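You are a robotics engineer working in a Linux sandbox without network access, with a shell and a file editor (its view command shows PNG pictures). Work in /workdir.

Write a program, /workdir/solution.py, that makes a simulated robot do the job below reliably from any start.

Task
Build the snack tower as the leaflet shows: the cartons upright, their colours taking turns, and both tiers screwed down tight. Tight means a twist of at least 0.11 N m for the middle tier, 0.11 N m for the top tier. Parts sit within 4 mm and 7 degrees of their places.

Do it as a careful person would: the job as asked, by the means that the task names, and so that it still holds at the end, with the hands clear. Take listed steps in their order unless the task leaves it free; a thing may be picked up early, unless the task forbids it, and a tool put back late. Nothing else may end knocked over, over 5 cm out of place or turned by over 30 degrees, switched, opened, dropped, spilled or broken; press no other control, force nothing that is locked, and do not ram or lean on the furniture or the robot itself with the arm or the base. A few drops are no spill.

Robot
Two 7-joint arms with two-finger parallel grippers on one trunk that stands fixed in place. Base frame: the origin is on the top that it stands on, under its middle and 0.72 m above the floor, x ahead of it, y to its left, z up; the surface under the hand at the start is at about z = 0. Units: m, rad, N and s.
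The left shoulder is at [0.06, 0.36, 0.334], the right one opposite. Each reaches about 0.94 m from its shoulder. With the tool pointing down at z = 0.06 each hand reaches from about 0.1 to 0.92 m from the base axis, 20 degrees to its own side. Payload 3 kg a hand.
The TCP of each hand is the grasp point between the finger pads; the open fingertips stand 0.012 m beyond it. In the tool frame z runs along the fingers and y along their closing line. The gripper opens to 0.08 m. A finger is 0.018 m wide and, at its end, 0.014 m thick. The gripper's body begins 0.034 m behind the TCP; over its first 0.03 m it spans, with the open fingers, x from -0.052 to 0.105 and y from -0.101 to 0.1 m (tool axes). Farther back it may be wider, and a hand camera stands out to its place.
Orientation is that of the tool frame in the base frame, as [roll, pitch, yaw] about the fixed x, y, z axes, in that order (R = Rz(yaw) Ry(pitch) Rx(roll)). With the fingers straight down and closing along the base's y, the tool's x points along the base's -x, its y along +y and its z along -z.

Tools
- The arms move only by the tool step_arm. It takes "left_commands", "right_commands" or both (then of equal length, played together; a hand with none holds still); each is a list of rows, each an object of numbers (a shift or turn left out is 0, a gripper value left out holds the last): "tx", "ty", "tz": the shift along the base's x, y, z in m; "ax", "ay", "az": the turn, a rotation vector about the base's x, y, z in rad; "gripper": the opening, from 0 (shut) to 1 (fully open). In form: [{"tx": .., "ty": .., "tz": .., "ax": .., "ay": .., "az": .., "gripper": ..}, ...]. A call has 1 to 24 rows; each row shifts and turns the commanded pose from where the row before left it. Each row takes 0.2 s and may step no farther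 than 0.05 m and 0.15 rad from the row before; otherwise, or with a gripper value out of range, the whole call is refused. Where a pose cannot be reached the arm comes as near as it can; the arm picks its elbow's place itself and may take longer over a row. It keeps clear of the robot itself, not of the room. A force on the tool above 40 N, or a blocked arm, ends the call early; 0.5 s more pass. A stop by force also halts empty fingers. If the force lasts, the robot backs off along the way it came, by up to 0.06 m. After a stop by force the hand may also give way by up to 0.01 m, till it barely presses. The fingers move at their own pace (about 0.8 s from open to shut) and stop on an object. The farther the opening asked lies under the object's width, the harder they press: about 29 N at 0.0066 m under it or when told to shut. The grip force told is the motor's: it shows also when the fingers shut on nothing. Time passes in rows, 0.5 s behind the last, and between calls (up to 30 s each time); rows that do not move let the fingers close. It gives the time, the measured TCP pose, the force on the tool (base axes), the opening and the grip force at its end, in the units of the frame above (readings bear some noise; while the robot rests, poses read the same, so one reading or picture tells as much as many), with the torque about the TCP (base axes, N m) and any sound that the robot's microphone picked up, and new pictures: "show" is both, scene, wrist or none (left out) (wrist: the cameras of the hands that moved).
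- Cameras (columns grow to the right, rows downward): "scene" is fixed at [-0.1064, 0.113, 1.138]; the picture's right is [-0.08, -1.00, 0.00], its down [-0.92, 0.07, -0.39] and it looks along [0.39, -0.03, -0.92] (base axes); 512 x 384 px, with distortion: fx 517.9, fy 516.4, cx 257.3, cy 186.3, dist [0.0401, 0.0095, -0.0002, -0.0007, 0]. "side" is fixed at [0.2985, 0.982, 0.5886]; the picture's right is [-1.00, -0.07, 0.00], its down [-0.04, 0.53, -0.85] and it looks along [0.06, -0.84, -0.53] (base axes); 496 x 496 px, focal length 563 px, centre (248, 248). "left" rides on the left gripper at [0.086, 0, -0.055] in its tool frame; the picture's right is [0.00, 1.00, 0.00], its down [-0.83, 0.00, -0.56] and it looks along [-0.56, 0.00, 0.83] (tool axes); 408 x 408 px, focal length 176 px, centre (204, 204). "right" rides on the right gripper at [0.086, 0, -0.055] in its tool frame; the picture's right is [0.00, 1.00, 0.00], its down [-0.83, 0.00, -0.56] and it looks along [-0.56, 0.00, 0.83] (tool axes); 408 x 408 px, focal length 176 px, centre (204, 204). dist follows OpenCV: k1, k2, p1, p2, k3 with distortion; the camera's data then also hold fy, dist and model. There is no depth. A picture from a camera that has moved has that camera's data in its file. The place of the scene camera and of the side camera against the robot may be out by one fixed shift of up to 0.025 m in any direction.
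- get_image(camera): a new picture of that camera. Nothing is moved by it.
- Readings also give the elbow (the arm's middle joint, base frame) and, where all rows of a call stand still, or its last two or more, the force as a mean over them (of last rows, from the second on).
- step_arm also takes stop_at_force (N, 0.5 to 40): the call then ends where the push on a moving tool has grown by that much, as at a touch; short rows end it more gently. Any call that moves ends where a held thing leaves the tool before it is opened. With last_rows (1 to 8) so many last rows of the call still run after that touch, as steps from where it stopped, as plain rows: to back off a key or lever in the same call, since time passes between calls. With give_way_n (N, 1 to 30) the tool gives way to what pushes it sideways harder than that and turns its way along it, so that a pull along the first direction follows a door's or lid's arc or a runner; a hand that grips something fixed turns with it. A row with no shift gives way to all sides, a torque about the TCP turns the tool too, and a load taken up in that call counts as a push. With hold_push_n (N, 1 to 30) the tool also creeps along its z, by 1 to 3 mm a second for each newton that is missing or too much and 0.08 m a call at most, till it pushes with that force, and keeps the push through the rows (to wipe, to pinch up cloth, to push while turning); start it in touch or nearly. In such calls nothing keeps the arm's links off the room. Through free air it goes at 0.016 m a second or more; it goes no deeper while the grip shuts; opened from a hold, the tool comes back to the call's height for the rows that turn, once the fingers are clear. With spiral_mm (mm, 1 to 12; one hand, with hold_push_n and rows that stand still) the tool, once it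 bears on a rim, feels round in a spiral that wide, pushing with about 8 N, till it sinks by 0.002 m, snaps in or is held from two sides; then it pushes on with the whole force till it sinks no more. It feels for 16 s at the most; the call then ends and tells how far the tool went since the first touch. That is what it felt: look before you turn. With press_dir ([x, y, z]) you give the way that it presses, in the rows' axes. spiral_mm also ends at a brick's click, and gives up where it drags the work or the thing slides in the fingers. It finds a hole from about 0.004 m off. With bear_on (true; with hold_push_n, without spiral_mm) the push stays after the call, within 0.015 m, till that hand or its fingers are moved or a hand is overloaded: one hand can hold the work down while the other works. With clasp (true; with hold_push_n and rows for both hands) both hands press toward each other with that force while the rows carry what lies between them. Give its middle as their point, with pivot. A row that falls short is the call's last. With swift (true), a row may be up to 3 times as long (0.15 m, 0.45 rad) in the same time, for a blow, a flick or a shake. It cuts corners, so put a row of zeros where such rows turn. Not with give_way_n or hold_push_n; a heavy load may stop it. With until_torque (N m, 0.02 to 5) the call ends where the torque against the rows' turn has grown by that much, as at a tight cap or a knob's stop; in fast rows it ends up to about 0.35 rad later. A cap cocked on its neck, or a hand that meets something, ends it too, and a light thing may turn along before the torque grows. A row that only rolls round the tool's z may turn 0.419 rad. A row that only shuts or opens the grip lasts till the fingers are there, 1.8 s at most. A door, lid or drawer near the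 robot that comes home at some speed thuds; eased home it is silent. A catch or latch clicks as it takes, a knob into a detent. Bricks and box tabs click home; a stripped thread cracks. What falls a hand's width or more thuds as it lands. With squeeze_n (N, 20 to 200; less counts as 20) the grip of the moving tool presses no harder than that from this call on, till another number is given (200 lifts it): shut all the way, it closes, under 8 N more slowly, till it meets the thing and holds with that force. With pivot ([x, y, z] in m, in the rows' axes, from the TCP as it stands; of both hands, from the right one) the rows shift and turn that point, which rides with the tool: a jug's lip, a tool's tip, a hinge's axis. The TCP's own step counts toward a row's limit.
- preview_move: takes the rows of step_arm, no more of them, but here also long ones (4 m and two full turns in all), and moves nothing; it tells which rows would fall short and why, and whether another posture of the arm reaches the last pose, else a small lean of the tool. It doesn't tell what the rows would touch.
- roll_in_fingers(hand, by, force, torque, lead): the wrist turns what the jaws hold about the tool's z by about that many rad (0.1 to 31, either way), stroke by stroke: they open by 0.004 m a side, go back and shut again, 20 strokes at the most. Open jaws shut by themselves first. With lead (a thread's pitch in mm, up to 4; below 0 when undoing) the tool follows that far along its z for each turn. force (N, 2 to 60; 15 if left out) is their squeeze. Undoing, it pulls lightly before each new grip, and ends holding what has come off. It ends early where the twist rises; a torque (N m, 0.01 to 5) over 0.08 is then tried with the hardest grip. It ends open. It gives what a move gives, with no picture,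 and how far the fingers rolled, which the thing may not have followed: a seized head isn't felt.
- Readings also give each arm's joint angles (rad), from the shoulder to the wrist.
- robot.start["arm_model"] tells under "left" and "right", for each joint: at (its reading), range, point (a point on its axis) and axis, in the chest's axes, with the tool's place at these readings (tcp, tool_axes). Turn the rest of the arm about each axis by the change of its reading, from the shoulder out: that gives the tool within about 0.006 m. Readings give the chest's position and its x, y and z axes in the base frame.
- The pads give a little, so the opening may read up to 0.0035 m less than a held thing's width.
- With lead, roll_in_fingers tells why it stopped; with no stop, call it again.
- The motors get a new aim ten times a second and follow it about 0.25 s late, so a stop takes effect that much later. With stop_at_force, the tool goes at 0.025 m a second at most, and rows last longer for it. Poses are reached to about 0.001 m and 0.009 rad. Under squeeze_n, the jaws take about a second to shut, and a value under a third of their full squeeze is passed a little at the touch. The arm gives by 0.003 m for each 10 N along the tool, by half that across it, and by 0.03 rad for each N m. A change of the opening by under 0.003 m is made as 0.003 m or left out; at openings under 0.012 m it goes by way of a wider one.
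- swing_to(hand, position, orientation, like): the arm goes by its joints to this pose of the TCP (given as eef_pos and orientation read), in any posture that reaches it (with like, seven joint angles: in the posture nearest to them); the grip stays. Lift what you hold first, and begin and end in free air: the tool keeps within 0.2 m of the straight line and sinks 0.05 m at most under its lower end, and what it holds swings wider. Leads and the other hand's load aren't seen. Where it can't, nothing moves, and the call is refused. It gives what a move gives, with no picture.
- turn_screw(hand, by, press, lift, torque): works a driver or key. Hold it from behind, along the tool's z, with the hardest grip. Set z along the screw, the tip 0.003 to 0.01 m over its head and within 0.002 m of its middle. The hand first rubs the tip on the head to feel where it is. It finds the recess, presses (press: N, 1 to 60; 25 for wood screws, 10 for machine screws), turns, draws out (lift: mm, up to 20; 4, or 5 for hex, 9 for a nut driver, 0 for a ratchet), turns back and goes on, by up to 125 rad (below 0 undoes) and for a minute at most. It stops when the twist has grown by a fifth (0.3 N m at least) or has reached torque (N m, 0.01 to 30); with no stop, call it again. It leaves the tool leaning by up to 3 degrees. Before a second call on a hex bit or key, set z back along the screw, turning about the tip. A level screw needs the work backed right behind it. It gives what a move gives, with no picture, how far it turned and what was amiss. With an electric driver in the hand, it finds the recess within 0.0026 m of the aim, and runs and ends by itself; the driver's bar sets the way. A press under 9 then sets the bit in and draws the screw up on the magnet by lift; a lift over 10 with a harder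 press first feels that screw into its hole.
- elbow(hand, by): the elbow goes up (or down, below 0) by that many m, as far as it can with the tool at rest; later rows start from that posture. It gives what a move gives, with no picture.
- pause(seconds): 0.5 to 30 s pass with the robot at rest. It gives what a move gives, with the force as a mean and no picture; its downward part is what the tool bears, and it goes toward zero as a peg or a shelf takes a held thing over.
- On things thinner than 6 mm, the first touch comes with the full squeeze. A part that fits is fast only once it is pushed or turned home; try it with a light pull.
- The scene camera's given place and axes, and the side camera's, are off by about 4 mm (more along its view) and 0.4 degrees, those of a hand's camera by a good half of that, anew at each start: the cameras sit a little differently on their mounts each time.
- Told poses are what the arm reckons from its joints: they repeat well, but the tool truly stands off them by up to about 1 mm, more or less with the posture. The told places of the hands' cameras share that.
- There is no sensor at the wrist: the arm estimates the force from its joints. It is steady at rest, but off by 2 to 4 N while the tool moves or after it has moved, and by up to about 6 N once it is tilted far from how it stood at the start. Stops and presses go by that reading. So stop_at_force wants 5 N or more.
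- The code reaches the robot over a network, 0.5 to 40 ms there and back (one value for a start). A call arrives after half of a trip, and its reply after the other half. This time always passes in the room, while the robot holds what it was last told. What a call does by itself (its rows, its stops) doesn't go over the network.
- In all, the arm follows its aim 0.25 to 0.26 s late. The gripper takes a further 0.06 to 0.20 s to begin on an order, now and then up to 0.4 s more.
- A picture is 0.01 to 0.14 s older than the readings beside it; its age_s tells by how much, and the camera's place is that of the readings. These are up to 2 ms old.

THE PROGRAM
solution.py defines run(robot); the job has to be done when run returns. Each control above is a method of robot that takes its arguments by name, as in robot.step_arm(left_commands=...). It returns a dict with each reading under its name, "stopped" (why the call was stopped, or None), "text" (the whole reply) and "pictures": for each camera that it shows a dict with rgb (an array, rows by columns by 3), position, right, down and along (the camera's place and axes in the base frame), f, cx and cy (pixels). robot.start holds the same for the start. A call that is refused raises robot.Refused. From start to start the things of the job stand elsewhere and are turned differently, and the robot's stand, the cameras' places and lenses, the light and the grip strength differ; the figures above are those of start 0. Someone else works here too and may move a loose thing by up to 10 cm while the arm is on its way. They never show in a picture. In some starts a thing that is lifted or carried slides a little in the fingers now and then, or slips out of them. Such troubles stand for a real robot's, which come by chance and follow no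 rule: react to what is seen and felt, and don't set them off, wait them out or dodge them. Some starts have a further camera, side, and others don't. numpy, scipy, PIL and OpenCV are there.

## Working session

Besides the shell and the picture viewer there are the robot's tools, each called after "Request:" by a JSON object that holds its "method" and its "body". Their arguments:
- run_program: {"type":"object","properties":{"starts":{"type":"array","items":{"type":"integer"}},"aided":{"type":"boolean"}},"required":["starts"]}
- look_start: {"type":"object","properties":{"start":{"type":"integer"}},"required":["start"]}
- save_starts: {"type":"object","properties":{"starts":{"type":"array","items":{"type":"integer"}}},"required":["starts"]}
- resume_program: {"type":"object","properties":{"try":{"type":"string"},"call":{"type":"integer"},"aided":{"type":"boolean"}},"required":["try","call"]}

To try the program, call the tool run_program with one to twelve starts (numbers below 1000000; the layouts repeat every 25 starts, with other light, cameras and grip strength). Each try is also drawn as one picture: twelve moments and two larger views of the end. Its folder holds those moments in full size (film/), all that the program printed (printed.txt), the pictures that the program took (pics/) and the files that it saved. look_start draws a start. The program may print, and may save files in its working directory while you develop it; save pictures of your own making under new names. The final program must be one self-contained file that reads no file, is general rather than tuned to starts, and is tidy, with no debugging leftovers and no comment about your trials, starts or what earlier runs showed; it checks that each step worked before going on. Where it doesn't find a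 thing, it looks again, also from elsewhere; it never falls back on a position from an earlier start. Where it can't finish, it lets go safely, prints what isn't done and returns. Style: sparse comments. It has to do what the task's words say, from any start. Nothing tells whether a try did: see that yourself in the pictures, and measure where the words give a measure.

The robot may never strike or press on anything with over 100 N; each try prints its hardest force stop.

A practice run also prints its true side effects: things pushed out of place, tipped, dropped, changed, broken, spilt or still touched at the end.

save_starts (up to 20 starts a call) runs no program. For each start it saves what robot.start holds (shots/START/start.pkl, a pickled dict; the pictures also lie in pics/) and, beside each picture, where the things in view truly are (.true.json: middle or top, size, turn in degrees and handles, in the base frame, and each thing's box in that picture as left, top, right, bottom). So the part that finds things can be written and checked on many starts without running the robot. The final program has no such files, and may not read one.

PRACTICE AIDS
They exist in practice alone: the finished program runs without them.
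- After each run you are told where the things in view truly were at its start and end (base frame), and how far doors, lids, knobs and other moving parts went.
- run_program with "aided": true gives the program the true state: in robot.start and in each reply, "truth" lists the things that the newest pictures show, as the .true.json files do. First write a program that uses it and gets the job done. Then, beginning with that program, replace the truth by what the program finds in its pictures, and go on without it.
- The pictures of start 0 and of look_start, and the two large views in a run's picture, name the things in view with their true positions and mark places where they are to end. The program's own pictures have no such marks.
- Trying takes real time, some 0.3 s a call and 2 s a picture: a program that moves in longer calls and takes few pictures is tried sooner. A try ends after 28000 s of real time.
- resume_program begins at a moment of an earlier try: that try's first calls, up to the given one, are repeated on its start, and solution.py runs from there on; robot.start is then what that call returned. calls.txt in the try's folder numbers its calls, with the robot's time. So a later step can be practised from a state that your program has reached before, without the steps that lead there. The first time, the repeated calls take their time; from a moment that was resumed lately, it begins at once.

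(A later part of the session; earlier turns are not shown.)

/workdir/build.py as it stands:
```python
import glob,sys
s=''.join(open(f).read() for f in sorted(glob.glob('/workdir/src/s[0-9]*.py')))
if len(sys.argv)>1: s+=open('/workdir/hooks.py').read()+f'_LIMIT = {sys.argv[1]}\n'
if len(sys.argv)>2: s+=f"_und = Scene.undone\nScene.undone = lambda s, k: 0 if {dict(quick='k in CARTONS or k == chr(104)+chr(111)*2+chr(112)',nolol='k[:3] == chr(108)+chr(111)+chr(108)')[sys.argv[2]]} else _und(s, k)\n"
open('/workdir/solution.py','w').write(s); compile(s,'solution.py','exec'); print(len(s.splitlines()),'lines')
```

```bash
cd /workdir; grep -h 'MOVE\|MOCK\|SETBACK\|FOUND\|CRASH' runs/m7/out.txt | uniq | tail -32 | cut -c1-190; echo; grep -h 'MOVE\|MOCK\|SETBACK\|CRASH' runs/m19/out.txt | uniq | grep -v 'HIT' | head -50 | cut -c1-190
```

```text
MOVE seat lollipop[ 0.321 -0.531  0.072] lean 20 -> [ 0.248 -0.114  0.266] lean 0 right cost 1.4 w21 tilt 10/11 [0.4s] real 52
SETBACK things are not where they were
MOVE seat lollipop[ 0.321 -0.532  0.067] lean 36 -> [ 0.248 -0.114  0.266] lean 0 right cost 1.8 w21 tilt 10/46 [0.6s] real 53
SETBACK things are not where they were
MOVE seat lollipop[ 0.321 -0.53   0.072] lean 44 -> [ 0.248 -0.114  0.266] lean 0 right cost 2.2 w21 tilt 10/54 [0.6s] real 54
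SETBACK things are not where they were
MOVE seat lollipop[ 0.321 -0.531  0.072] lean 36 -> [ 0.248 -0.114  0.266] lean 0 right cost 2.1 w21 tilt 20/17 [0.4s] real 54
SETBACK it hangs otherwise than thought
MOCK slip lollipop
MOCK FELL lollipop
SETBACK the held thing left the tool
 FOUND [0.2s] lollipop[ 0.34 -0.09  0.01] q0.92 missing {}
MOVE seat lollipop[ 0.224 -0.429  0.011] lean 82 -> [ 0.248 -0.114  0.266] lean 0 right cost 3.5 w21 tilt 0/82 [0.4s] real 60
MOCK slip lollipop
MOCK FELL lollipop
SETBACK the held thing left the tool
 FOUND [0.2s] missing {'lollipop': 1}
 FOUND [0.3s] lollipop[ 0.16 -0.03  0.01] q0.78 missing {}
MOVE aside lollipop[ 0.342 -0.092  0.011] lean 82 -> [0.35  0.148 0.022] lean 82 left cost 5.0 w4 tilt 10/10 [0.9s] real 63
MOCK HIT base
MOVE seat lollipop[0.357 0.143 0.019] lean 82 -> [ 0.229 -0.128  0.266] lean 0 left cost 1.7 w21 tilt 10/72 [0.4s] real 65
MOCK slid lollipop
MOCK slip lollipop
MOCK FELL lollipop
SETBACK the held thing left the tool
 FOUND [0.3s] lollipop[ 0.13 -0.17  0.01] q0.69 missing {}
MOVE None [144.0s] real 213
 FOUND [0.3s] lollipop[ 0.16 -0.03  0.01] q0.89 lollipop[ 0.13 -0.17  0.01] q0.89 missing {}
MOVE None [148.3s] real 367
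 FOUND [0.3s] lollipop[ 0.16 -0.03  0.01] q0.90 lollipop[ 0.13 -0.17  0.01] q0.89 missing {}
MOVE None [160.4s] real 532
 FOUND [0.3s] lollipop[ 0.16 -0.03  0.01] q0.88 lollipop[ 0.13 -0.17  0.01] q0.87 missing {}

MOVE seat red[0.477 0.208 0.044] lean 0 -> [0.301 0.032 0.064] lean 0 left cost 0.0 w22 tilt 0/0 [0.3s] real 10
MOCK slid red
MOVE seat teal[0.437 0.338 0.052] lean 0 -> [0.328 0.087 0.064] lean 0 left cost 0.1 w22 tilt 0/0 [0.4s] real 11
MOVE seat red[0.402 0.482 0.052] lean 0 -> [0.293 0.137 0.064] lean 0 left cost 0.2 w22 tilt 10/10 [0.3s] real 13
MOVE seat teal[0.403 0.419 0.052] lean 0 -> [0.241 0.027 0.064] lean 0 left cost 0.1 w22 tilt 10/10 [0.3s] real 14
MOVE seat teal[0.354 0.301 0.052] lean 0 -> [0.232 0.132 0.064] lean 0 right cost 0.3 w22 tilt 10/10 [0.1s] real 16
MOVE seat red[0.251 0.396 0.052] lean 0 -> [0.206 0.077 0.064] lean 0 left cost 1.0 w22 tilt 40/40 [0.1s] real 18
MOCK slid red
MOCK slip red
MOCK FELL red
SETBACK the held thing left the tool
MOVE aside middle[ 0.223 -0.145  0.007] lean 5 -> [ 0.32  -0.184  0.008] lean 0 left cost 1.3 w30 tilt 5/0 [3.4s] real 23
MOCK slip middle
MOCK FELL middle
SETBACK the held thing left the tool
MOVE aside middle[ 0.237 -0.155  0.008] lean 0 -> [ 0.32  -0.184  0.008] lean 0 left cost 1.3 w30 tilt 0/0 [3.7s] real 28
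MOVE push red[0.129 0.037 0.011] lean 90 -> [0.126 0.067 0.011] lean 90 left cost 13.6 w0 tilt 28/28 [3.9s] real 33
MOVE push red[0.127 0.056 0.011] lean 90 -> [0.142 0.008 0.011] lean 90 right cost 12.8 w0 tilt 20/20 [2.7s] real 37
SETBACK no free way
MOVE push red[0.127 0.056 0.011] lean 90 -> [0.142 0.008 0.011] lean 90 left cost 14.3 w0 tilt 20/20 [3.0s] real 41
MOCK moved yellow
SETBACK things are not where they were
MOVE push red[0.127 0.056 0.011] lean 90 -> [0.142 0.008 0.011] lean 90 left cost 15.6 w0 tilt 20/20 [5.5s] real 48
MOVE push red[0.139 0.017 0.011] lean 90 -> [0.13  0.045 0.011] lean 90 left cost 15.3 w0 tilt 20/20 [6.2s] real 57
MOVE push red[0.132 0.039 0.011] lean 90 -> [0.139 0.01  0.011] lean 90 right cost 18.0 w0 tilt 20/20 [7.5s] real 66
MOVE push red[0.139 0.011 0.011] lean 90 -> [0.135 0.041 0.011] lean 90 right cost 17.8 w0 tilt 28/28 [5.4s] real 74
MOVE push red[0.134 0.042 0.011] lean 90 -> [0.118 0.068 0.011] lean 90 right cost 16.3 w0 tilt 20/20 [3.2s] real 79
MOVE push red[0.123 0.06  0.011] lean 90 -> [0.145 0.015 0.011] lean 90 left cost 23.7 w0 tilt 20/20 [5.1s] real 86
MOVE push red[0.142 0.021 0.011] lean 90 -> [0.116 0.064 0.011] lean 90 left cost 20.0 w0 tilt 20/20 [3.8s] real 92
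MOVE push red[0.121 0.056 0.011] lean 90 -> [0.142 0.034 0.011] lean 90 left cost 24.3 w0 tilt 20/20 [4.9s] real 99
MOVE push red[0.137 0.039 0.011] lean 90 -> [0.121 0.064 0.011] lean 90 left cost 22.6 w0 tilt 20/20 [3.2s] real 104
MOVE None [3.7s] real 110
MOVE push red[0.122 0.063 0.011] lean 90 -> [0.137 0.037 0.011] lean 90 left cost 13.4 w0 tilt 20/20 [3.3s] real 114
MOVE push red[0.137 0.036 0.011] lean 90 -> [0.121 0.061 0.011] lean 90 left cost 13.8 w0 tilt 20/20 [3.3s] real 119
MOVE push red[0.122 0.06  0.011] lean 90 -> [0.131 0.032 0.011] lean 90 right cost 14.4 w0 tilt 20/20 [2.6s] real 124
SETBACK no free way
MOVE push red[0.122 0.06  0.011] lean 90 -> [0.126 0.031 0.011] lean 90 left cost 17.0 w0 tilt 20/20 [5.2s] real 130
MOVE push red[0.126 0.032 0.011] lean 90 -> [0.125 0.062 0.011] lean 90 left cost 15.9 w0 tilt 28/28 [5.2s] real 137
MOVE push red[0.125 0.058 0.011] lean 90 -> [0.14  0.01  0.011] lean 90 left cost 17.9 w0 tilt 20/20 [4.9s] real 143
MOVE push red[0.139 0.011 0.011] lean 90 -> [0.137 0.041 0.011] lean 90 right cost 18.9 w0 tilt 28/28 [6.0s] real 151
MOVE push red[0.138 0.03  0.011] lean 90 -> [0.161 0.01  0.011] lean 90 left cost 20.2 w0 tilt 28/28 [8.1s] real 161
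MOVE roll red[0.154 0.016 0.011] lean 90 -> [ 0.176 -0.023  0.011] lean 90 right cost 4.6 w0 tilt 55/55 [2.5s] real 166
MOVE turn red[ 0.176 -0.023  0.011] lean 90 -> [ 0.176 -0.023  0.011] lean 90 right cost 1.2 w48 tilt 0/0 [0.5s] real 169
MOVE aside red[ 0.193 -0.013  0.011] lean 90 -> [ 0.42  -0.024  0.044] lean 0 left cost 2.5 w48 tilt 40/50 [0.4s] real 171
MOVE seat red[0.38  0.316 0.052] lean 0 -> [0.206 0.077 0.064] lean 0 right cost 0.4 w22 tilt 10/10 [0.1s] real 172
MOVE seat hoop[ 0.463 -0.391  0.008] lean 0 -> [0.267 0.082 0.106] lean 0 right cost 0.3 w2 tilt 0/0 [0.1s] real 174
MOVE seat middle[ 0.32  -0.185  0.007] lean 0 -> [0.267 0.082 0.116] lean 0 left cost 0.2 w30 tilt 0/0 [0.1s] real 177
MOVE seat pink[0.49  0.447 0.009] lean 90 -> [0.306 0.11  0.145] lean 0 left cost 2.1 w38 tilt 10/80 [0.3s] real 180
MOVE seat yellow[0.24  0.507 0.036] lean 0 -> [0.294 0.043 0.145] lean 0 left cost 0.7 w38 tilt 30/30 [0.3s] real 181
MOVE seat pink[0.302 0.408 0.036] lean 0 -> [0.227 0.054 0.145] lean 0 left cost 1.0 w17 tilt 30/30 [0.2s] real 183
```

```bash
cd /workdir; python build.py; cp solution.py solution_046.py; rm -rf src_046; cp -r src src_046; grep -n "open(\|pickle\|import os" solution.py; ls runs | grep -c 'start8[0-9][0-9]'
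```

```text
2749 lines
0
```

Request:
{"method": "run_program", "body": {"starts": [702,800,801,805,807,808,810,812,813,814,817,823]}}

```text
start 702: the program ran to its end; ended at 1109 s after 724 calls; force stops 0; side effects: none; picture: runs/046_start702/film.png
truly, at the start (base frame, m): gold tower base middle [0.343, -0.095, 0.062], turned 162.0 degrees; red biscuit carton middle [0.342, 0.076, 0.052], turned -152.0 degrees; teal biscuit carton middle [0.333, 0.31, 0.052], turned 33.0 degrees; red biscuit carton middle [0.507, 0.077, 0.039], turned -98.0 degrees; teal biscuit carton middle [0.49, 0.423, 0.024], turned 74.0 degrees; red biscuit carton middle [0.438, 0.276, 0.052], turned -111.0 degrees; teal biscuit carton middle [0.262, 0.145, 0.052], turned 87.0 degrees; pink sweet carton middle [0.361, 0.151, 0.036], turned 88.0 degrees; yellow sweet carton middle [0.252, 0.25, 0.036], turned -97.0 degrees; pink sweet carton middle [0.305, 0.147, 0.036], turned -56.0 degrees; yellow sweet carton middle [0.207, 0.108, 0.009], turned 60.0 degrees; purple ribbon hoop middle [0.506, -0.518, 0.019], turned -4.0 degrees; orange lollipop middle [0.353, -0.517, 0.015], turned 176.0 degrees; orange lollipop middle [0.155, -0.498, 0.007], turned -20.0 degrees; orange lollipop middle [0.216, -0.489, 0.007], turned -49.0 degrees; middle tier middle [0.315, -0.318, 0.047], turned -3.0 degrees
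truly, at the end (base frame, m): gold tower base middle [0.342, -0.096, 0.062], turned 160.0 degrees; red biscuit carton middle [0.364, -0.038, 0.064], turned -20.0 degrees; teal biscuit carton middle [0.321, -0.153, 0.064], turned 160.0 degrees; red biscuit carton middle [0.382, -0.143, 0.064], turned 40.0 degrees; teal biscuit carton middle [0.304, -0.048, 0.064], turned 40.0 degrees; red biscuit carton middle [0.283, -0.105, 0.064], turned 99.0 degrees; teal biscuit carton middle [0.402, -0.085, 0.064], turned -80.0 degrees; pink sweet carton middle [0.297, -0.081, 0.146], turned 71.0 degrees; yellow sweet carton middle [0.358, -0.051, 0.146], turned 161.0 degrees; pink sweet carton middle [0.387, -0.111, 0.146], turned 71.0 degrees; yellow sweet carton middle [0.327, -0.141, 0.146], turned -20.0 degrees; purple ribbon hoop middle [0.335, -0.096, 0.043], turned -80.0 degrees; orange lollipop middle [0.344, -0.084, 0.232], turned -158.0 degrees; orange lollipop middle [0.328, -0.1, 0.232], turned 114.0 degrees; orange lollipop middle [0.352, -0.104, 0.232], turned 110.0 degrees; middle tier middle [0.342, -0.096, 0.151], turned 26.0 degrees
The snack tower is built.

start 800: the program ran to its end; ended at 1021 s after 692 calls; force stops 0; side effects: none; picture: runs/046_start800/film.png
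truly, at the start (base frame, m): gold tower base middle [0.325, 0.135, 0.062], turned -92.0 degrees; red biscuit carton middle [0.438, 0.47, 0.052], turned -13.0 degrees; teal biscuit carton middle [0.176, 0.532, 0.024], turned 14.0 degrees; red biscuit carton middle [0.416, 0.393, 0.052], turned 110.0 degrees; teal biscuit carton middle [0.32, 0.357, 0.052], turned 26.0 degrees; red biscuit carton middle [0.539, 0.445, 0.024], turned 106.0 degrees; teal biscuit carton middle [0.427, 0.31, 0.052], turned 38.0 degrees; pink sweet carton middle [0.324, 0.506, 0.036], turned 44.0 degrees; yellow sweet carton middle [0.263, 0.287, 0.036], turned 89.0 degrees; pink sweet carton middle [0.409, 0.531, 0.036], turned -10.0 degrees; yellow sweet carton middle [0.307, 0.423, 0.036], turned -149.0 degrees; purple ribbon hoop middle [0.464, -0.385, 0.019], turned -162.0 degrees; orange lollipop middle [0.199, -0.289, 0.007], turned -26.0 degrees; orange lollipop middle [0.44, -0.251, 0.015], turned -167.0 degrees; orange lollipop middle [0.326, -0.369, 0.012], turned -172.0 degrees; middle tier middle [0.309, -0.081, 0.047], turned -94.0 degrees
truly, at the end (base frame, m): gold tower base middle [0.324, 0.135, 0.062], turned -94.0 degrees; red biscuit carton middle [0.351, 0.08, 0.064], turned -155.0 degrees; teal biscuit carton middle [0.298, 0.191, 0.064], turned -155.0 degrees; red biscuit carton middle [0.359, 0.186, 0.064], turned -35.0 degrees; teal biscuit carton middle [0.29, 0.085, 0.064], turned -34.0 degrees; red biscuit carton middle [0.263, 0.14, 0.064], turned -95.0 degrees; teal biscuit carton middle [0.385, 0.131, 0.064], turned -94.0 degrees; pink sweet carton middle [0.277, 0.138, 0.146], turned -93.0 degrees; yellow sweet carton middle [0.327, 0.183, 0.146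], turned 177.0 degrees; pink sweet carton middle [0.371, 0.133, 0.146], turned -93.0 degrees; yellow sweet carton middle [0.321, 0.087, 0.146], turned 177.0 degrees; purple ribbon hoop middle [0.327, 0.141, 0.043], turned 146.0 degrees; orange lollipop middle [0.31, 0.131, 0.232], turned -180.0 degrees; orange lollipop middle [0.326, 0.148, 0.232], turned -166.0 degrees; orange lollipop middle [0.333, 0.125, 0.232], turned -169.0 degrees; middle tier middle [0.324, 0.135, 0.151], turned -138.0 degrees
The snack tower is built.

start 801: the program ran to its end; ended at 893 s after 577 calls; force stops 0; side effects: none; picture: runs/046_start801/film.png
truly, at the start (base frame, m): gold tower base middle [0.332, -0.095, 0.062], turned 9.0 degrees; red biscuit carton middle [0.254, 0.3, 0.052], turned -119.0 degrees; teal biscuit carton middle [0.247, 0.153, 0.052], turned 37.0 degrees; red biscuit carton middle [0.441, 0.064, 0.052], turned 22.0 degrees; teal biscuit carton middle [0.168, 0.07, 0.024], turned -176.0 degrees; red biscuit carton middle [0.495, 0.406, 0.024], turned -106.0 degrees; teal biscuit carton middle [0.315, 0.093, 0.052], turned 84.0 degrees; pink sweet carton middle [0.465, 0.281, 0.036], turned -15.0 degrees; yellow sweet carton middle [0.291, 0.204, 0.036], turned 18.0 degrees; pink sweet carton middle [0.24, 0.361, 0.028], turned -165.0 degrees; yellow sweet carton middle [0.408, 0.235, 0.036], turned 75.0 degrees; purple ribbon hoop middle [0.529, -0.506, 0.019], turned -101.0 degrees; orange lollipop middle [0.226, -0.497, 0.012], turned 105.0 degrees; orange lollipop middle [0.315, -0.49, 0.015], turned 5.0 degrees; orange lollipop middle [0.226, -0.556, 0.007], turned 15.0 degrees; middle tier middle [0.344, -0.333, 0.047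], turned -97.0 degrees
truly, at the end (base frame, m): gold tower base middle [0.332, -0.094, 0.062], turned 7.0 degrees; red biscuit carton middle [0.388, -0.118, 0.064], turned -113.0 degrees; teal biscuit carton middle [0.276, -0.069, 0.064], turned -113.0 degrees; red biscuit carton middle [0.283, -0.13, 0.064], turned -54.0 degrees; teal biscuit carton middle [0.339, -0.154, 0.064], turned 6.0 degrees; red biscuit carton middle [0.325, -0.033, 0.064], turned -173.0 degrees; teal biscuit carton middle [0.381, -0.058, 0.064], turned -53.0 degrees; pink sweet carton middle [0.326, -0.046, 0.146], turned 7.0 degrees; yellow sweet carton middle [0.38, -0.088, 0.146], turned 97.0 degrees; pink sweet carton middle [0.338, -0.141, 0.146], turned -173.0 degrees; yellow sweet carton middle [0.283, -0.099, 0.146], turned -83.0 degrees; purple ribbon hoop middle [0.334, -0.086, 0.043], turned -173.0 degrees; orange lollipop middle [0.327, -0.081, 0.232], turned -175.0 degrees; orange lollipop middle [0.323, -0.104, 0.232], turned 51.0 degrees; orange lollipop middle [0.343, -0.097, 0.232], turned -113.0 degrees; middle tier middle [0.332, -0.094, 0.151], turned -128.0 degrees
The snack tower is built.

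start 805: the program ran to its end; ended at 1027 s after 680 calls; force stops 0; side effects: none; picture: runs/046_start805/film.png
truly, at the start (base frame, m): gold tower base middle [0.254, 0.001, 0.062], turned 97.0 degrees; red biscuit carton middle [0.436, 0.445, 0.052], turned 179.0 degrees; teal biscuit carton middle [0.411, 0.225, 0.052], turned -44.0 degrees; red biscuit carton middle [0.502, 0.228, 0.039], turned -103.0 degrees; teal biscuit carton middle [0.416, 0.314, 0.052], turned -72.0 degrees; red biscuit carton middle [0.257, 0.188, 0.052], turned -98.0 degrees; teal biscuit carton middle [0.332, 0.336, 0.052], turned 101.0 degrees; pink sweet carton middle [0.209, 0.404, 0.009], turned -72.0 degrees; yellow sweet carton middle [0.281, 0.352, 0.036], turned 115.0 degrees; pink sweet carton middle [0.317, 0.421, 0.036], turned -144.0 degrees; yellow sweet carton middle [0.318, 0.172, 0.036], turned -122.0 degrees; purple ribbon hoop middle [0.459, -0.448, 0.019], turned -148.0 degrees; orange lollipop middle [0.245, -0.418, 0.012], turned 120.0 degrees; orange lollipop middle [0.301, -0.295, 0.015], turned -86.0 degrees; orange lollipop middle [0.229, -0.355, 0.007], turned -3.0 degrees; middle tier middle [0.34, -0.218, 0.047], turned -91.0 degrees
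truly, at the end (base frame, m): gold tower base middle [0.254, 0.002, 0.062], turned 96.0 degrees; red biscuit carton middle [0.29, -0.048, 0.064], turned -144.0 degrees; teal biscuit carton middle [0.229, -0.053, 0.064], turned -25.0 degrees; red biscuit carton middle [0.194, -0.004, 0.064], turned 97.0 degrees; teal biscuit carton middle [0.315, 0.009, 0.064], turned 96.0 degrees; red biscuit carton middle [0.28, 0.058, 0.064], turned -24.0 degrees; teal biscuit carton middle [0.219, 0.051, 0.064], turned -144.0 degrees; pink sweet carton middle [0.21, 0.021, 0.146], turned 67.0 degrees; yellow sweet carton middle [0.236, -0.042, 0.146], turned -22.0 degrees; pink sweet carton middle [0.298, -0.017, 0.146], turned -113.0 degrees; yellow sweet carton middle [0.274, 0.046, 0.146], turned 157.0 degrees; purple ribbon hoop middle [0.249, 0.001, 0.043], turned -85.0 degrees; orange lollipop middle [0.24, 0.009, 0.232], turned 131.0 degrees; orange lollipop middle [0.267, 0.011, 0.232], turned 121.0 degrees; orange lollipop middle [0.257, -0.014, 0.232], turned 108.0 degrees; middle tier middle [0.254, 0.002, 0.151], turned -68.0 degrees
The snack tower is built.

start 807: the program ran to its end; ended at 903 s after 598 calls; force stops 0; side effects: none; picture: runs/046_start807/film.png
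truly, at the start (base frame, m): gold tower base middle [0.296, -0.084, 0.062], turned 72.0 degrees; red biscuit carton middle [0.414, 0.234, 0.052], turned -85.0 degrees; teal biscuit carton middle [0.286, 0.421, 0.024], turned -92.0 degrees; red biscuit carton middle [0.372, 0.299, 0.052], turned -9.0 degrees; teal biscuit carton middle [0.413, 0.149, 0.052], turned 79.0 degrees; red biscuit carton middle [0.504, 0.194, 0.034], turned -90.0 degrees; teal biscuit carton middle [0.17, 0.202, 0.02], turned -66.0 degrees; pink sweet carton middle [0.31, 0.262, 0.036], turned -145.0 degrees; yellow sweet carton middle [0.449, 0.3, 0.036], turned 147.0 degrees; pink sweet carton middle [0.206, 0.262, 0.009], turned -70.0 degrees; yellow sweet carton middle [0.317, 0.093, 0.036], turned 86.0 degrees; purple ribbon hoop middle [0.481, -0.547, 0.019], turned 83.0 degrees; orange lollipop middle [0.159, -0.518, 0.007], turned 30.0 degrees; orange lollipop middle [0.233, -0.455, 0.007], turned 16.0 degrees; orange lollipop middle [0.324, -0.53, 0.046], turned -78.0 degrees; middle tier middle [0.34, -0.32, 0.047], turned -87.0 degrees
truly, at the end (base frame, m): gold tower base middle [0.296, -0.084, 0.062], turned 70.0 degrees; red biscuit carton middle [0.343, -0.045, 0.064], turned -50.0 degrees; teal biscuit carton middle [0.354, -0.104, 0.064], turned -110.0 degrees; red biscuit carton middle [0.239, -0.064, 0.064], turned -110.0 degrees; teal biscuit carton middle [0.285, -0.024, 0.064], turned 10.0 degrees; red biscuit carton middle [0.307, -0.143, 0.064], turned 9.0 degrees; teal biscuit carton middle [0.249, -0.123, 0.064], turned -48.0 degrees; pink sweet carton middle [0.265, -0.049, 0.146], turned 41.0 degrees; yellow sweet carton middle [0.332, -0.052, 0.146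], turned 132.0 degrees; pink sweet carton middle [0.327, -0.12, 0.146], turned -139.0 degrees; yellow sweet carton middle [0.259, -0.116, 0.146], turned 131.0 degrees; purple ribbon hoop middle [0.299, -0.092, 0.043], turned 4.0 degrees; orange lollipop middle [0.303, -0.07, 0.232], turned -132.0 degrees; orange lollipop middle [0.303, -0.094, 0.232], turned 13.0 degrees; orange lollipop middle [0.281, -0.086, 0.232], turned -145.0 degrees; middle tier middle [0.296, -0.084, 0.151], turned -94.0 degrees
The snack tower is built.

start 808: the program ran to its end; ended at 840 s after 559 calls; force stops 0; side effects: none; picture: runs/046_start808/film.png
truly, at the start (base frame, m): gold tower base middle [0.353, -0.004, 0.062], turned 4.0 degrees; red biscuit carton middle [0.448, 0.304, 0.052], turned 22.0 degrees; teal biscuit carton middle [0.241, 0.323, 0.052], turned 75.0 degrees; red biscuit carton middle [0.417, 0.226, 0.052], turned 2.0 degrees; teal biscuit carton middle [0.334, 0.289, 0.052], turned 151.0 degrees; red biscuit carton middle [0.284, 0.235, 0.052], turned 64.0 degrees; teal biscuit carton middle [0.357, 0.333, 0.052], turned -2.0 degrees; pink sweet carton middle [0.458, 0.353, 0.036], turned 17.0 degrees; yellow sweet carton middle [0.422, 0.474, 0.009], turned 169.0 degrees; pink sweet carton middle [0.251, 0.411, 0.036], turned 85.0 degrees; yellow sweet carton middle [0.363, 0.393, 0.036], turned 149.0 degrees; purple ribbon hoop middle [0.479, -0.399, 0.019], turned 176.0 degrees; orange lollipop middle [0.276, -0.327, 0.015], turned -6.0 degrees; orange lollipop middle [0.359, -0.432, 0.015], turned 83.0 degrees; orange lollipop middle [0.327, -0.479, 0.01], turned -62.0 degrees; middle tier middle [0.34, -0.223, 0.047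], turned -88.0 degrees
truly, at the end (base frame, m): gold tower base middle [0.352, -0.004, 0.062], turned 2.0 degrees; red biscuit carton middle [0.403, 0.028, 0.064], turned 123.0 degrees; teal biscuit carton middle [0.301, -0.036, 0.064], turned -57.0 degrees; red biscuit carton middle [0.354, -0.064, 0.064], turned -178.0 degrees; teal biscuit carton middle [0.349, 0.057, 0.064], turned -178.0 degrees; red biscuit carton middle [0.299, 0.025, 0.064], turned -117.0 degrees; teal biscuit carton middle [0.406, -0.032, 0.064], turned 62.0 degrees; pink sweet carton middle [0.378, -0.044, 0.146], turned -147.0 degrees; yellow sweet carton middle [0.312, -0.031, 0.146], turned 124.0 degrees; pink sweet carton middle [0.325, 0.037, 0.146], turned -147.0 degrees; yellow sweet carton middle [0.392, 0.023, 0.146], turned 123.0 degrees; purple ribbon hoop middle [0.349, 0.001, 0.043], turned -118.0 degrees; orange lollipop middle [0.366, -0.008, 0.232], turned -150.0 degrees; orange lollipop middle [0.352, 0.012, 0.232], turned 174.0 degrees; orange lollipop middle [0.343, -0.011, 0.232], turned -165.0 degrees; middle tier middle [0.352, -0.004, 0.151], turned -12.0 degrees
The snack tower is built.

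start 810: the program ran to its end; ended at 1044 s after 700 calls; force stops 0; side effects: none; picture: runs/046_start810/film.png
truly, at the start (base frame, m): gold tower base middle [0.292, -0.091, 0.062], turned -179.0 degrees; red biscuit carton middle [0.436, 0.334, 0.052], turned -29.0 degrees; teal biscuit carton middle [0.38, 0.019, 0.021], turned -24.0 degrees; red biscuit carton middle [0.536, 0.283, 0.024], turned 13.0 degrees; teal biscuit carton middle [0.244, 0.025, 0.023], turned -8.0 degrees; red biscuit carton middle [0.341, 0.207, 0.052], turned -43.0 degrees; teal biscuit carton middle [0.334, 0.133, 0.052], turned 178.0 degrees; pink sweet carton middle [0.212, 0.366, 0.009], turned -140.0 degrees; yellow sweet carton middle [0.204, 0.264, 0.009], turned 110.0 degrees; pink sweet carton middle [0.49, 0.161, 0.009], turned 86.0 degrees; yellow sweet carton middle [0.311, 0.269, 0.036], turned -47.0 degrees; purple ribbon hoop middle [0.473, -0.575, 0.019], turned -157.0 degrees; orange lollipop middle [0.334, -0.528, 0.015], turned 38.0 degrees; orange lollipop middle [0.427, -0.333, 0.015], turned -4.0 degrees; orange lollipop middle [0.247, -0.447, 0.012], turned 120.0 degrees; middle tier middle [0.317, -0.343, 0.047], turned -88.0 degrees
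truly, at the end (base frame, m): gold tower base middle [0.293, -0.091, 0.062], turned 180.0 degrees; red biscuit carton middle [0.24, -0.122, 0.064], turned 120.0 degrees; teal biscuit carton middle [0.345, -0.06, 0.064], turned -60.0 degrees; red biscuit carton middle [0.346, -0.121, 0.064], turned 60.0 degrees; teal biscuit carton middle [0.292, -0.152, 0.064], turned 179.0 degrees; red biscuit carton middle [0.293, -0.03, 0.064], turned 0.0 degrees; teal biscuit carton middle [0.24, -0.061, 0.064], turned 60.0 degrees; pink sweet carton middle [0.293, -0.138, 0.146], turned -180.0 degrees; yellow sweet carton middle [0.244, -0.091, 0.146], turned -90.0 degrees; pink sweet carton middle [0.293, -0.042, 0.146], turned 0.0 degrees; yellow sweet carton middle [0.34, -0.09, 0.146], turned 90.0 degrees; purple ribbon hoop middle [0.301, -0.095, 0.043], turned 59.0 degrees; orange lollipop middle [0.307, -0.093, 0.232], turned -149.0 degrees; orange lollipop middle [0.284, -0.077, 0.232], turned -150.0 degrees; orange lollipop middle [0.286, -0.1, 0.232], turned -110.0 degrees; middle tier middle [0.293, -0.091, 0.151], turned -45.0 degrees
The snack tower is built.

start 812: the program ran to its end; ended at 988 s after 640 calls; force stops 0; side effects: none; picture: runs/046_start812/film.png
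truly, at the start (base frame, m): gold tower base middle [0.344, 0.114, 0.062], turned -87.0 degrees; red biscuit carton middle [0.247, 0.449, 0.052], turned 164.0 degrees; teal biscuit carton middle [0.345, 0.541, 0.052], turned 101.0 degrees; red biscuit carton middle [0.427, 0.316, 0.052], turned -87.0 degrees; teal biscuit carton middle [0.37, 0.43, 0.052], turned -118.0 degrees; red biscuit carton middle [0.339, 0.335, 0.052], turned -120.0 degrees; teal biscuit carton middle [0.445, 0.477, 0.052], turned 143.0 degrees; pink sweet carton middle [0.279, 0.593, 0.019], turned 22.0 degrees; yellow sweet carton middle [0.247, 0.379, 0.036], turned 59.0 degrees; pink sweet carton middle [0.238, 0.311, 0.036], turned -124.0 degrees; yellow sweet carton middle [0.261, 0.219, 0.009], turned 169.0 degrees; purple ribbon hoop middle [0.526, -0.262, 0.019], turned 177.0 degrees; orange lollipop middle [0.251, -0.374, 0.007], turned -82.0 degrees; orange lollipop middle [0.184, -0.294, 0.007], turned -48.0 degrees; orange lollipop middle [0.296, -0.277, 0.015], turned 180.0 degrees; middle tier middle [0.237, -0.107, 0.047], turned -65.0 degrees
truly, at the end (base frame, m): gold tower base middle [0.344, 0.114, 0.062], turned -88.0 degrees; red biscuit carton middle [0.312, 0.165, 0.064], turned -148.0 degrees; teal biscuit carton middle [0.372, 0.167, 0.064], turned -28.0 degrees; red biscuit carton middle [0.405, 0.116, 0.064], turned 91.0 degrees; teal biscuit carton middle [0.283, 0.112, 0.064], turned 92.0 degrees; red biscuit carton middle [0.315, 0.06, 0.064], turned 153.0 degrees; teal biscuit carton middle [0.376, 0.062, 0.064], turned -149.0 degrees; pink sweet carton middle [0.303, 0.087, 0.146], turned -56.0 degrees; yellow sweet carton middle [0.37, 0.075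, 0.146], turned 33.0 degrees; pink sweet carton middle [0.383, 0.14, 0.146], turned 123.0 degrees; yellow sweet carton middle [0.318, 0.154, 0.146], turned -146.0 degrees; purple ribbon hoop middle [0.342, 0.109, 0.043], turned -28.0 degrees; orange lollipop middle [0.35, 0.126, 0.232], turned -45.0 degrees; orange lollipop middle [0.33, 0.116, 0.232], turned 80.0 degrees; orange lollipop middle [0.35, 0.1, 0.232], turned -86.0 degrees; middle tier middle [0.344, 0.114, 0.151], turned 78.0 degrees
The snack tower is built.

start 813: the program ran to its end; ended at 995 s after 654 calls; force stops 0; side effects: none; picture: runs/046_start813/film.png
truly, at the start (base frame, m): gold tower base middle [0.338, 0.088, 0.062], turned -81.0 degrees; red biscuit carton middle [0.424, 0.603, 0.011], turned 48.0 degrees; teal biscuit carton middle [0.459, 0.5, 0.052], turned 161.0 degrees; red biscuit carton middle [0.196, 0.312, 0.011], turned -106.0 degrees; teal biscuit carton middle [0.241, 0.195, 0.02], turned -179.0 degrees; red biscuit carton middle [0.345, 0.412, 0.052], turned 167.0 degrees; teal biscuit carton middle [0.341, 0.269, 0.052], turned 5.0 degrees; pink sweet carton middle [0.444, 0.448, 0.036], turned -59.0 degrees; yellow sweet carton middle [0.428, 0.217, 0.009], turned 0.0 degrees; pink sweet carton middle [0.335, 0.358, 0.036], turned -6.0 degrees; yellow sweet carton middle [0.325, 0.324, 0.036], turned -4.0 degrees; purple ribbon hoop middle [0.524, -0.306, 0.019], turned -100.0 degrees; orange lollipop middle [0.17, -0.267, 0.007], turned -125.0 degrees; orange lollipop middle [0.337, -0.324, 0.015], turned -7.0 degrees; orange lollipop middle [0.321, -0.393, 0.012], turned 130.0 degrees; middle tier middle [0.245, -0.128, 0.047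], turned -162.0 degrees
truly, at the end (base frame, m): gold tower base middle [0.338, 0.088, 0.062], turned -83.0 degrees; red biscuit carton middle [0.301, 0.137, 0.064], turned 37.0 degrees; teal biscuit carton middle [0.375, 0.04, 0.064], turned -144.0 degrees; red biscuit carton middle [0.399, 0.096, 0.064], turned -83.0 degrees; teal biscuit carton middle [0.362, 0.144, 0.064], turned 157.0 degrees; red biscuit carton middle [0.314, 0.032, 0.064], turned 157.0 degrees; teal biscuit carton middle [0.277, 0.082, 0.064], turned -84.0 degrees; pink sweet carton middle [0.344, 0.042, 0.146], turned -173.0 degrees; yellow sweet carton middle [0.386, 0.095, 0.146], turned -82.0 degrees; pink sweet carton middle [0.332, 0.136, 0.146], turned -172.0 degrees; yellow sweet carton middle [0.291, 0.083, 0.146], turned -82.0 degrees; purple ribbon hoop middle [0.335, 0.093, 0.043], turned -143.0 degrees; orange lollipop middle [0.352, 0.081, 0.232], turned 97.0 degrees; orange lollipop middle [0.325, 0.082, 0.232], turned -30.0 degrees; orange lollipop middle [0.336, 0.103, 0.232], turned 153.0 degrees; middle tier middle [0.338, 0.088, 0.151], turned 143.0 degrees
The snack tower is built.

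start 814: the program ran to its end; ended at 848 s after 576 calls; force stops 0; side effects: none; picture: runs/046_start814/film.png
truly, at the start (base frame, m): gold tower base middle [0.341, 0.005, 0.062], turned -87.0 degrees; red biscuit carton middle [0.45, 0.439, 0.052], turned 102.0 degrees; teal biscuit carton middle [0.261, 0.371, 0.052], turned 87.0 degrees; red biscuit carton middle [0.505, 0.147, 0.047], turned 164.0 degrees; teal biscuit carton middle [0.248, 0.237, 0.052], turned -174.0 degrees; red biscuit carton middle [0.445, 0.371, 0.052], turned -120.0 degrees; teal biscuit carton middle [0.367, 0.406, 0.052], turned -5.0 degrees; pink sweet carton middle [0.402, 0.284, 0.036], turned 65.0 degrees; yellow sweet carton middle [0.264, 0.313, 0.036], turned 133.0 degrees; pink sweet carton middle [0.268, 0.44, 0.036], turned 99.0 degrees; yellow sweet carton middle [0.317, 0.181, 0.036], turned 46.0 degrees; purple ribbon hoop middle [0.467, -0.425, 0.019], turned -155.0 degrees; orange lollipop middle [0.237, -0.414, 0.007], turned -62.0 degrees; orange lollipop middle [0.431, -0.293, 0.015], turned 175.0 degrees; orange lollipop middle [0.354, -0.429, 0.015], turned -37.0 degrees; middle tier middle [0.296, -0.23, 0.047], turned 30.0 degrees
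truly, at the end (base frame, m): gold tower base middle [0.341, 0.004, 0.062], turned -88.0 degrees; red biscuit carton middle [0.312, -0.049, 0.064], turned -27.0 degrees; teal biscuit carton middle [0.28, 0.002, 0.064], turned -88.0 degrees; red biscuit carton middle [0.309, 0.055, 0.064], turned 32.0 degrees; teal biscuit carton middle [0.373, -0.048, 0.064], turned -149.0 degrees; red biscuit carton middle [0.401, 0.006, 0.064], turned 92.0 degrees; teal biscuit carton middle [0.369, 0.059, 0.064], turned -28.0 degrees; pink sweet carton middle [0.319, -0.039, 0.146], turned 154.0 degrees; yellow sweet carton middle [0.298, 0.025, 0.146], turned -116.0 degrees; pink sweet carton middle [0.362, 0.047, 0.146], turned 154.0 degrees; yellow sweet carton middle [0.384, -0.017, 0.146], turned 63.0 degrees; purple ribbon hoop middle [0.338, 0.001, 0.043], turned -28.0 degrees; orange lollipop middle [0.328, -0.003, 0.232], turned 118.0 degrees; orange lollipop middle [0.352, 0.0, 0.232], turned -132.0 degrees; orange lollipop middle [0.338, 0.017, 0.232], turned -2.0 degrees; middle tier middle [0.341, 0.004, 0.151], turned -161.0 degrees
The snack tower is built.

start 817: the program ran to its end; ended at 1840 s after 1008 calls; force stops 0; side effects: none; picture: runs/046_start817/film.png
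truly, at the start (base frame, m): gold tower base middle [0.313, 0.004, 0.062], turned 86.0 degrees; red biscuit carton middle [0.301, 0.387, 0.052], turned -107.0 degrees; teal biscuit carton middle [0.369, 0.112, 0.027], turned -19.0 degrees; red biscuit carton middle [0.194, 0.248, 0.011], turned -111.0 degrees; teal biscuit carton middle [0.337, 0.315, 0.052], turned -111.0 degrees; red biscuit carton middle [0.331, 0.238, 0.052], turned 89.0 degrees; teal biscuit carton middle [0.286, 0.107, 0.043], turned 116.0 degrees; pink sweet carton middle [0.495, 0.267, 0.013], turned 90.0 degrees; yellow sweet carton middle [0.266, 0.493, 0.009], turned 37.0 degrees; pink sweet carton middle [0.481, 0.387, 0.028], turned 103.0 degrees; yellow sweet carton middle [0.391, 0.335, 0.036], turned -82.0 degrees; purple ribbon hoop middle [0.449, -0.459, 0.017], turned -71.0 degrees; orange lollipop middle [0.215, -0.476, 0.012], turned 140.0 degrees; orange lollipop middle [0.289, -0.401, 0.015], turned -176.0 degrees; orange lollipop middle [0.32, -0.256, 0.015], turned 32.0 degrees; middle tier middle [0.211, -0.236, 0.046], turned 93.0 degrees
truly, at the end (base frame, m): gold tower base middle [0.311, 0.023, 0.062], turned 72.0 degrees; red biscuit carton middle [0.324, -0.037, 0.064], turned 13.0 degrees; teal biscuit carton middle [0.297, 0.082, 0.064], turned 13.0 degrees; red biscuit carton middle [0.356, 0.064, 0.064], turned -48.0 degrees; teal biscuit carton middle [0.368, 0.005, 0.064], turned -108.0 degrees; red biscuit carton middle [0.252, 0.041, 0.064], turned -107.0 degrees; teal biscuit carton middle [0.266, -0.019, 0.064], turned -48.0 degrees; pink sweet carton middle [0.263, 0.012, 0.146], turned 102.0 degrees; yellow sweet carton middle [0.3, 0.07, 0.146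], turned -168.0 degrees; pink sweet carton middle [0.357, 0.033, 0.146], turned -78.0 degrees; yellow sweet carton middle [0.32, -0.024, 0.146], turned 12.0 degrees; purple ribbon hoop middle [0.304, 0.025, 0.043], turned -105.0 degrees; orange lollipop middle [0.324, 0.019, 0.232], turned 175.0 degrees; orange lollipop middle [0.299, 0.016, 0.232], turned 44.0 degrees; orange lollipop middle [0.307, 0.038, 0.232], turned -180.0 degrees; middle tier middle [0.311, 0.023, 0.151], turned -33.0 degrees
Not done: 1 x yellow carton, 1 x top tier (screwed tight), 1 x lollipop

start 823: the program ran to its end; ended at 905 s after 604 calls; force stops 0; side effects: none; picture: runs/046_start823/film.png
truly, at the start (base frame, m): gold tower base middle [0.359, 0.13, 0.062], turned -83.0 degrees; red biscuit carton middle [0.442, 0.473, 0.052], turned -111.0 degrees; teal biscuit carton middle [0.453, 0.542, 0.052], turned 128.0 degrees; red biscuit carton middle [0.394, 0.613, 0.011], turned 165.0 degrees; teal biscuit carton middle [0.444, 0.316, 0.052], turned 96.0 degrees; red biscuit carton middle [0.379, 0.47, 0.052], turned 106.0 degrees; teal biscuit carton middle [0.335, 0.312, 0.052], turned -1.0 degrees; pink sweet carton middle [0.257, 0.519, 0.036], turned -69.0 degrees; yellow sweet carton middle [0.26, 0.395, 0.036], turned 8.0 degrees; pink sweet carton middle [0.213, 0.441, 0.009], turned 86.0 degrees; yellow sweet carton middle [0.251, 0.287, 0.036], turned 76.0 degrees; purple ribbon hoop middle [0.472, -0.35, 0.018], turned 148.0 degrees; orange lollipop middle [0.216, -0.298, 0.012], turned 45.0 degrees; orange lollipop middle [0.267, -0.38, 0.015], turned -105.0 degrees; orange lollipop middle [0.345, -0.115, 0.015], turned 142.0 degrees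; middle tier middle [0.22, -0.123, 0.046], turned -10.0 degrees
truly, at the end (base frame, m): gold tower base middle [0.358, 0.13, 0.062], turned -86.0 degrees; red biscuit carton middle [0.42, 0.134, 0.064], turned 95.0 degrees; teal biscuit carton middle [0.393, 0.08, 0.064], turned -146.0 degrees; red biscuit carton middle [0.332, 0.075, 0.064], turned 153.0 degrees; teal biscuit carton middle [0.385, 0.185, 0.064], turned 155.0 degrees; red biscuit carton middle [0.325, 0.181, 0.064], turned 36.0 degrees; teal biscuit carton middle [0.298, 0.125, 0.064], turned 94.0 degrees; pink sweet carton middle [0.386, 0.092, 0.146], turned -145.0 degrees; yellow sweet carton middle [0.397, 0.157, 0.146], turned -55.0 degrees; pink sweet carton middle [0.331, 0.17, 0.146], turned 35.0 degrees; yellow sweet carton middle [0.32, 0.103, 0.146], turned -55.0 degrees; purple ribbon hoop middle [0.355, 0.126, 0.043], turned -26.0 degrees; orange lollipop middle [0.364, 0.117, 0.232], turned -13.0 degrees; orange lollipop middle [0.344, 0.131, 0.232], turned 83.0 degrees; orange lollipop middle [0.363, 0.143, 0.232], turned 178.0 degrees; middle tier middle [0.358, 0.13, 0.151], turned 80.0 degrees
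The snack tower is built.
```

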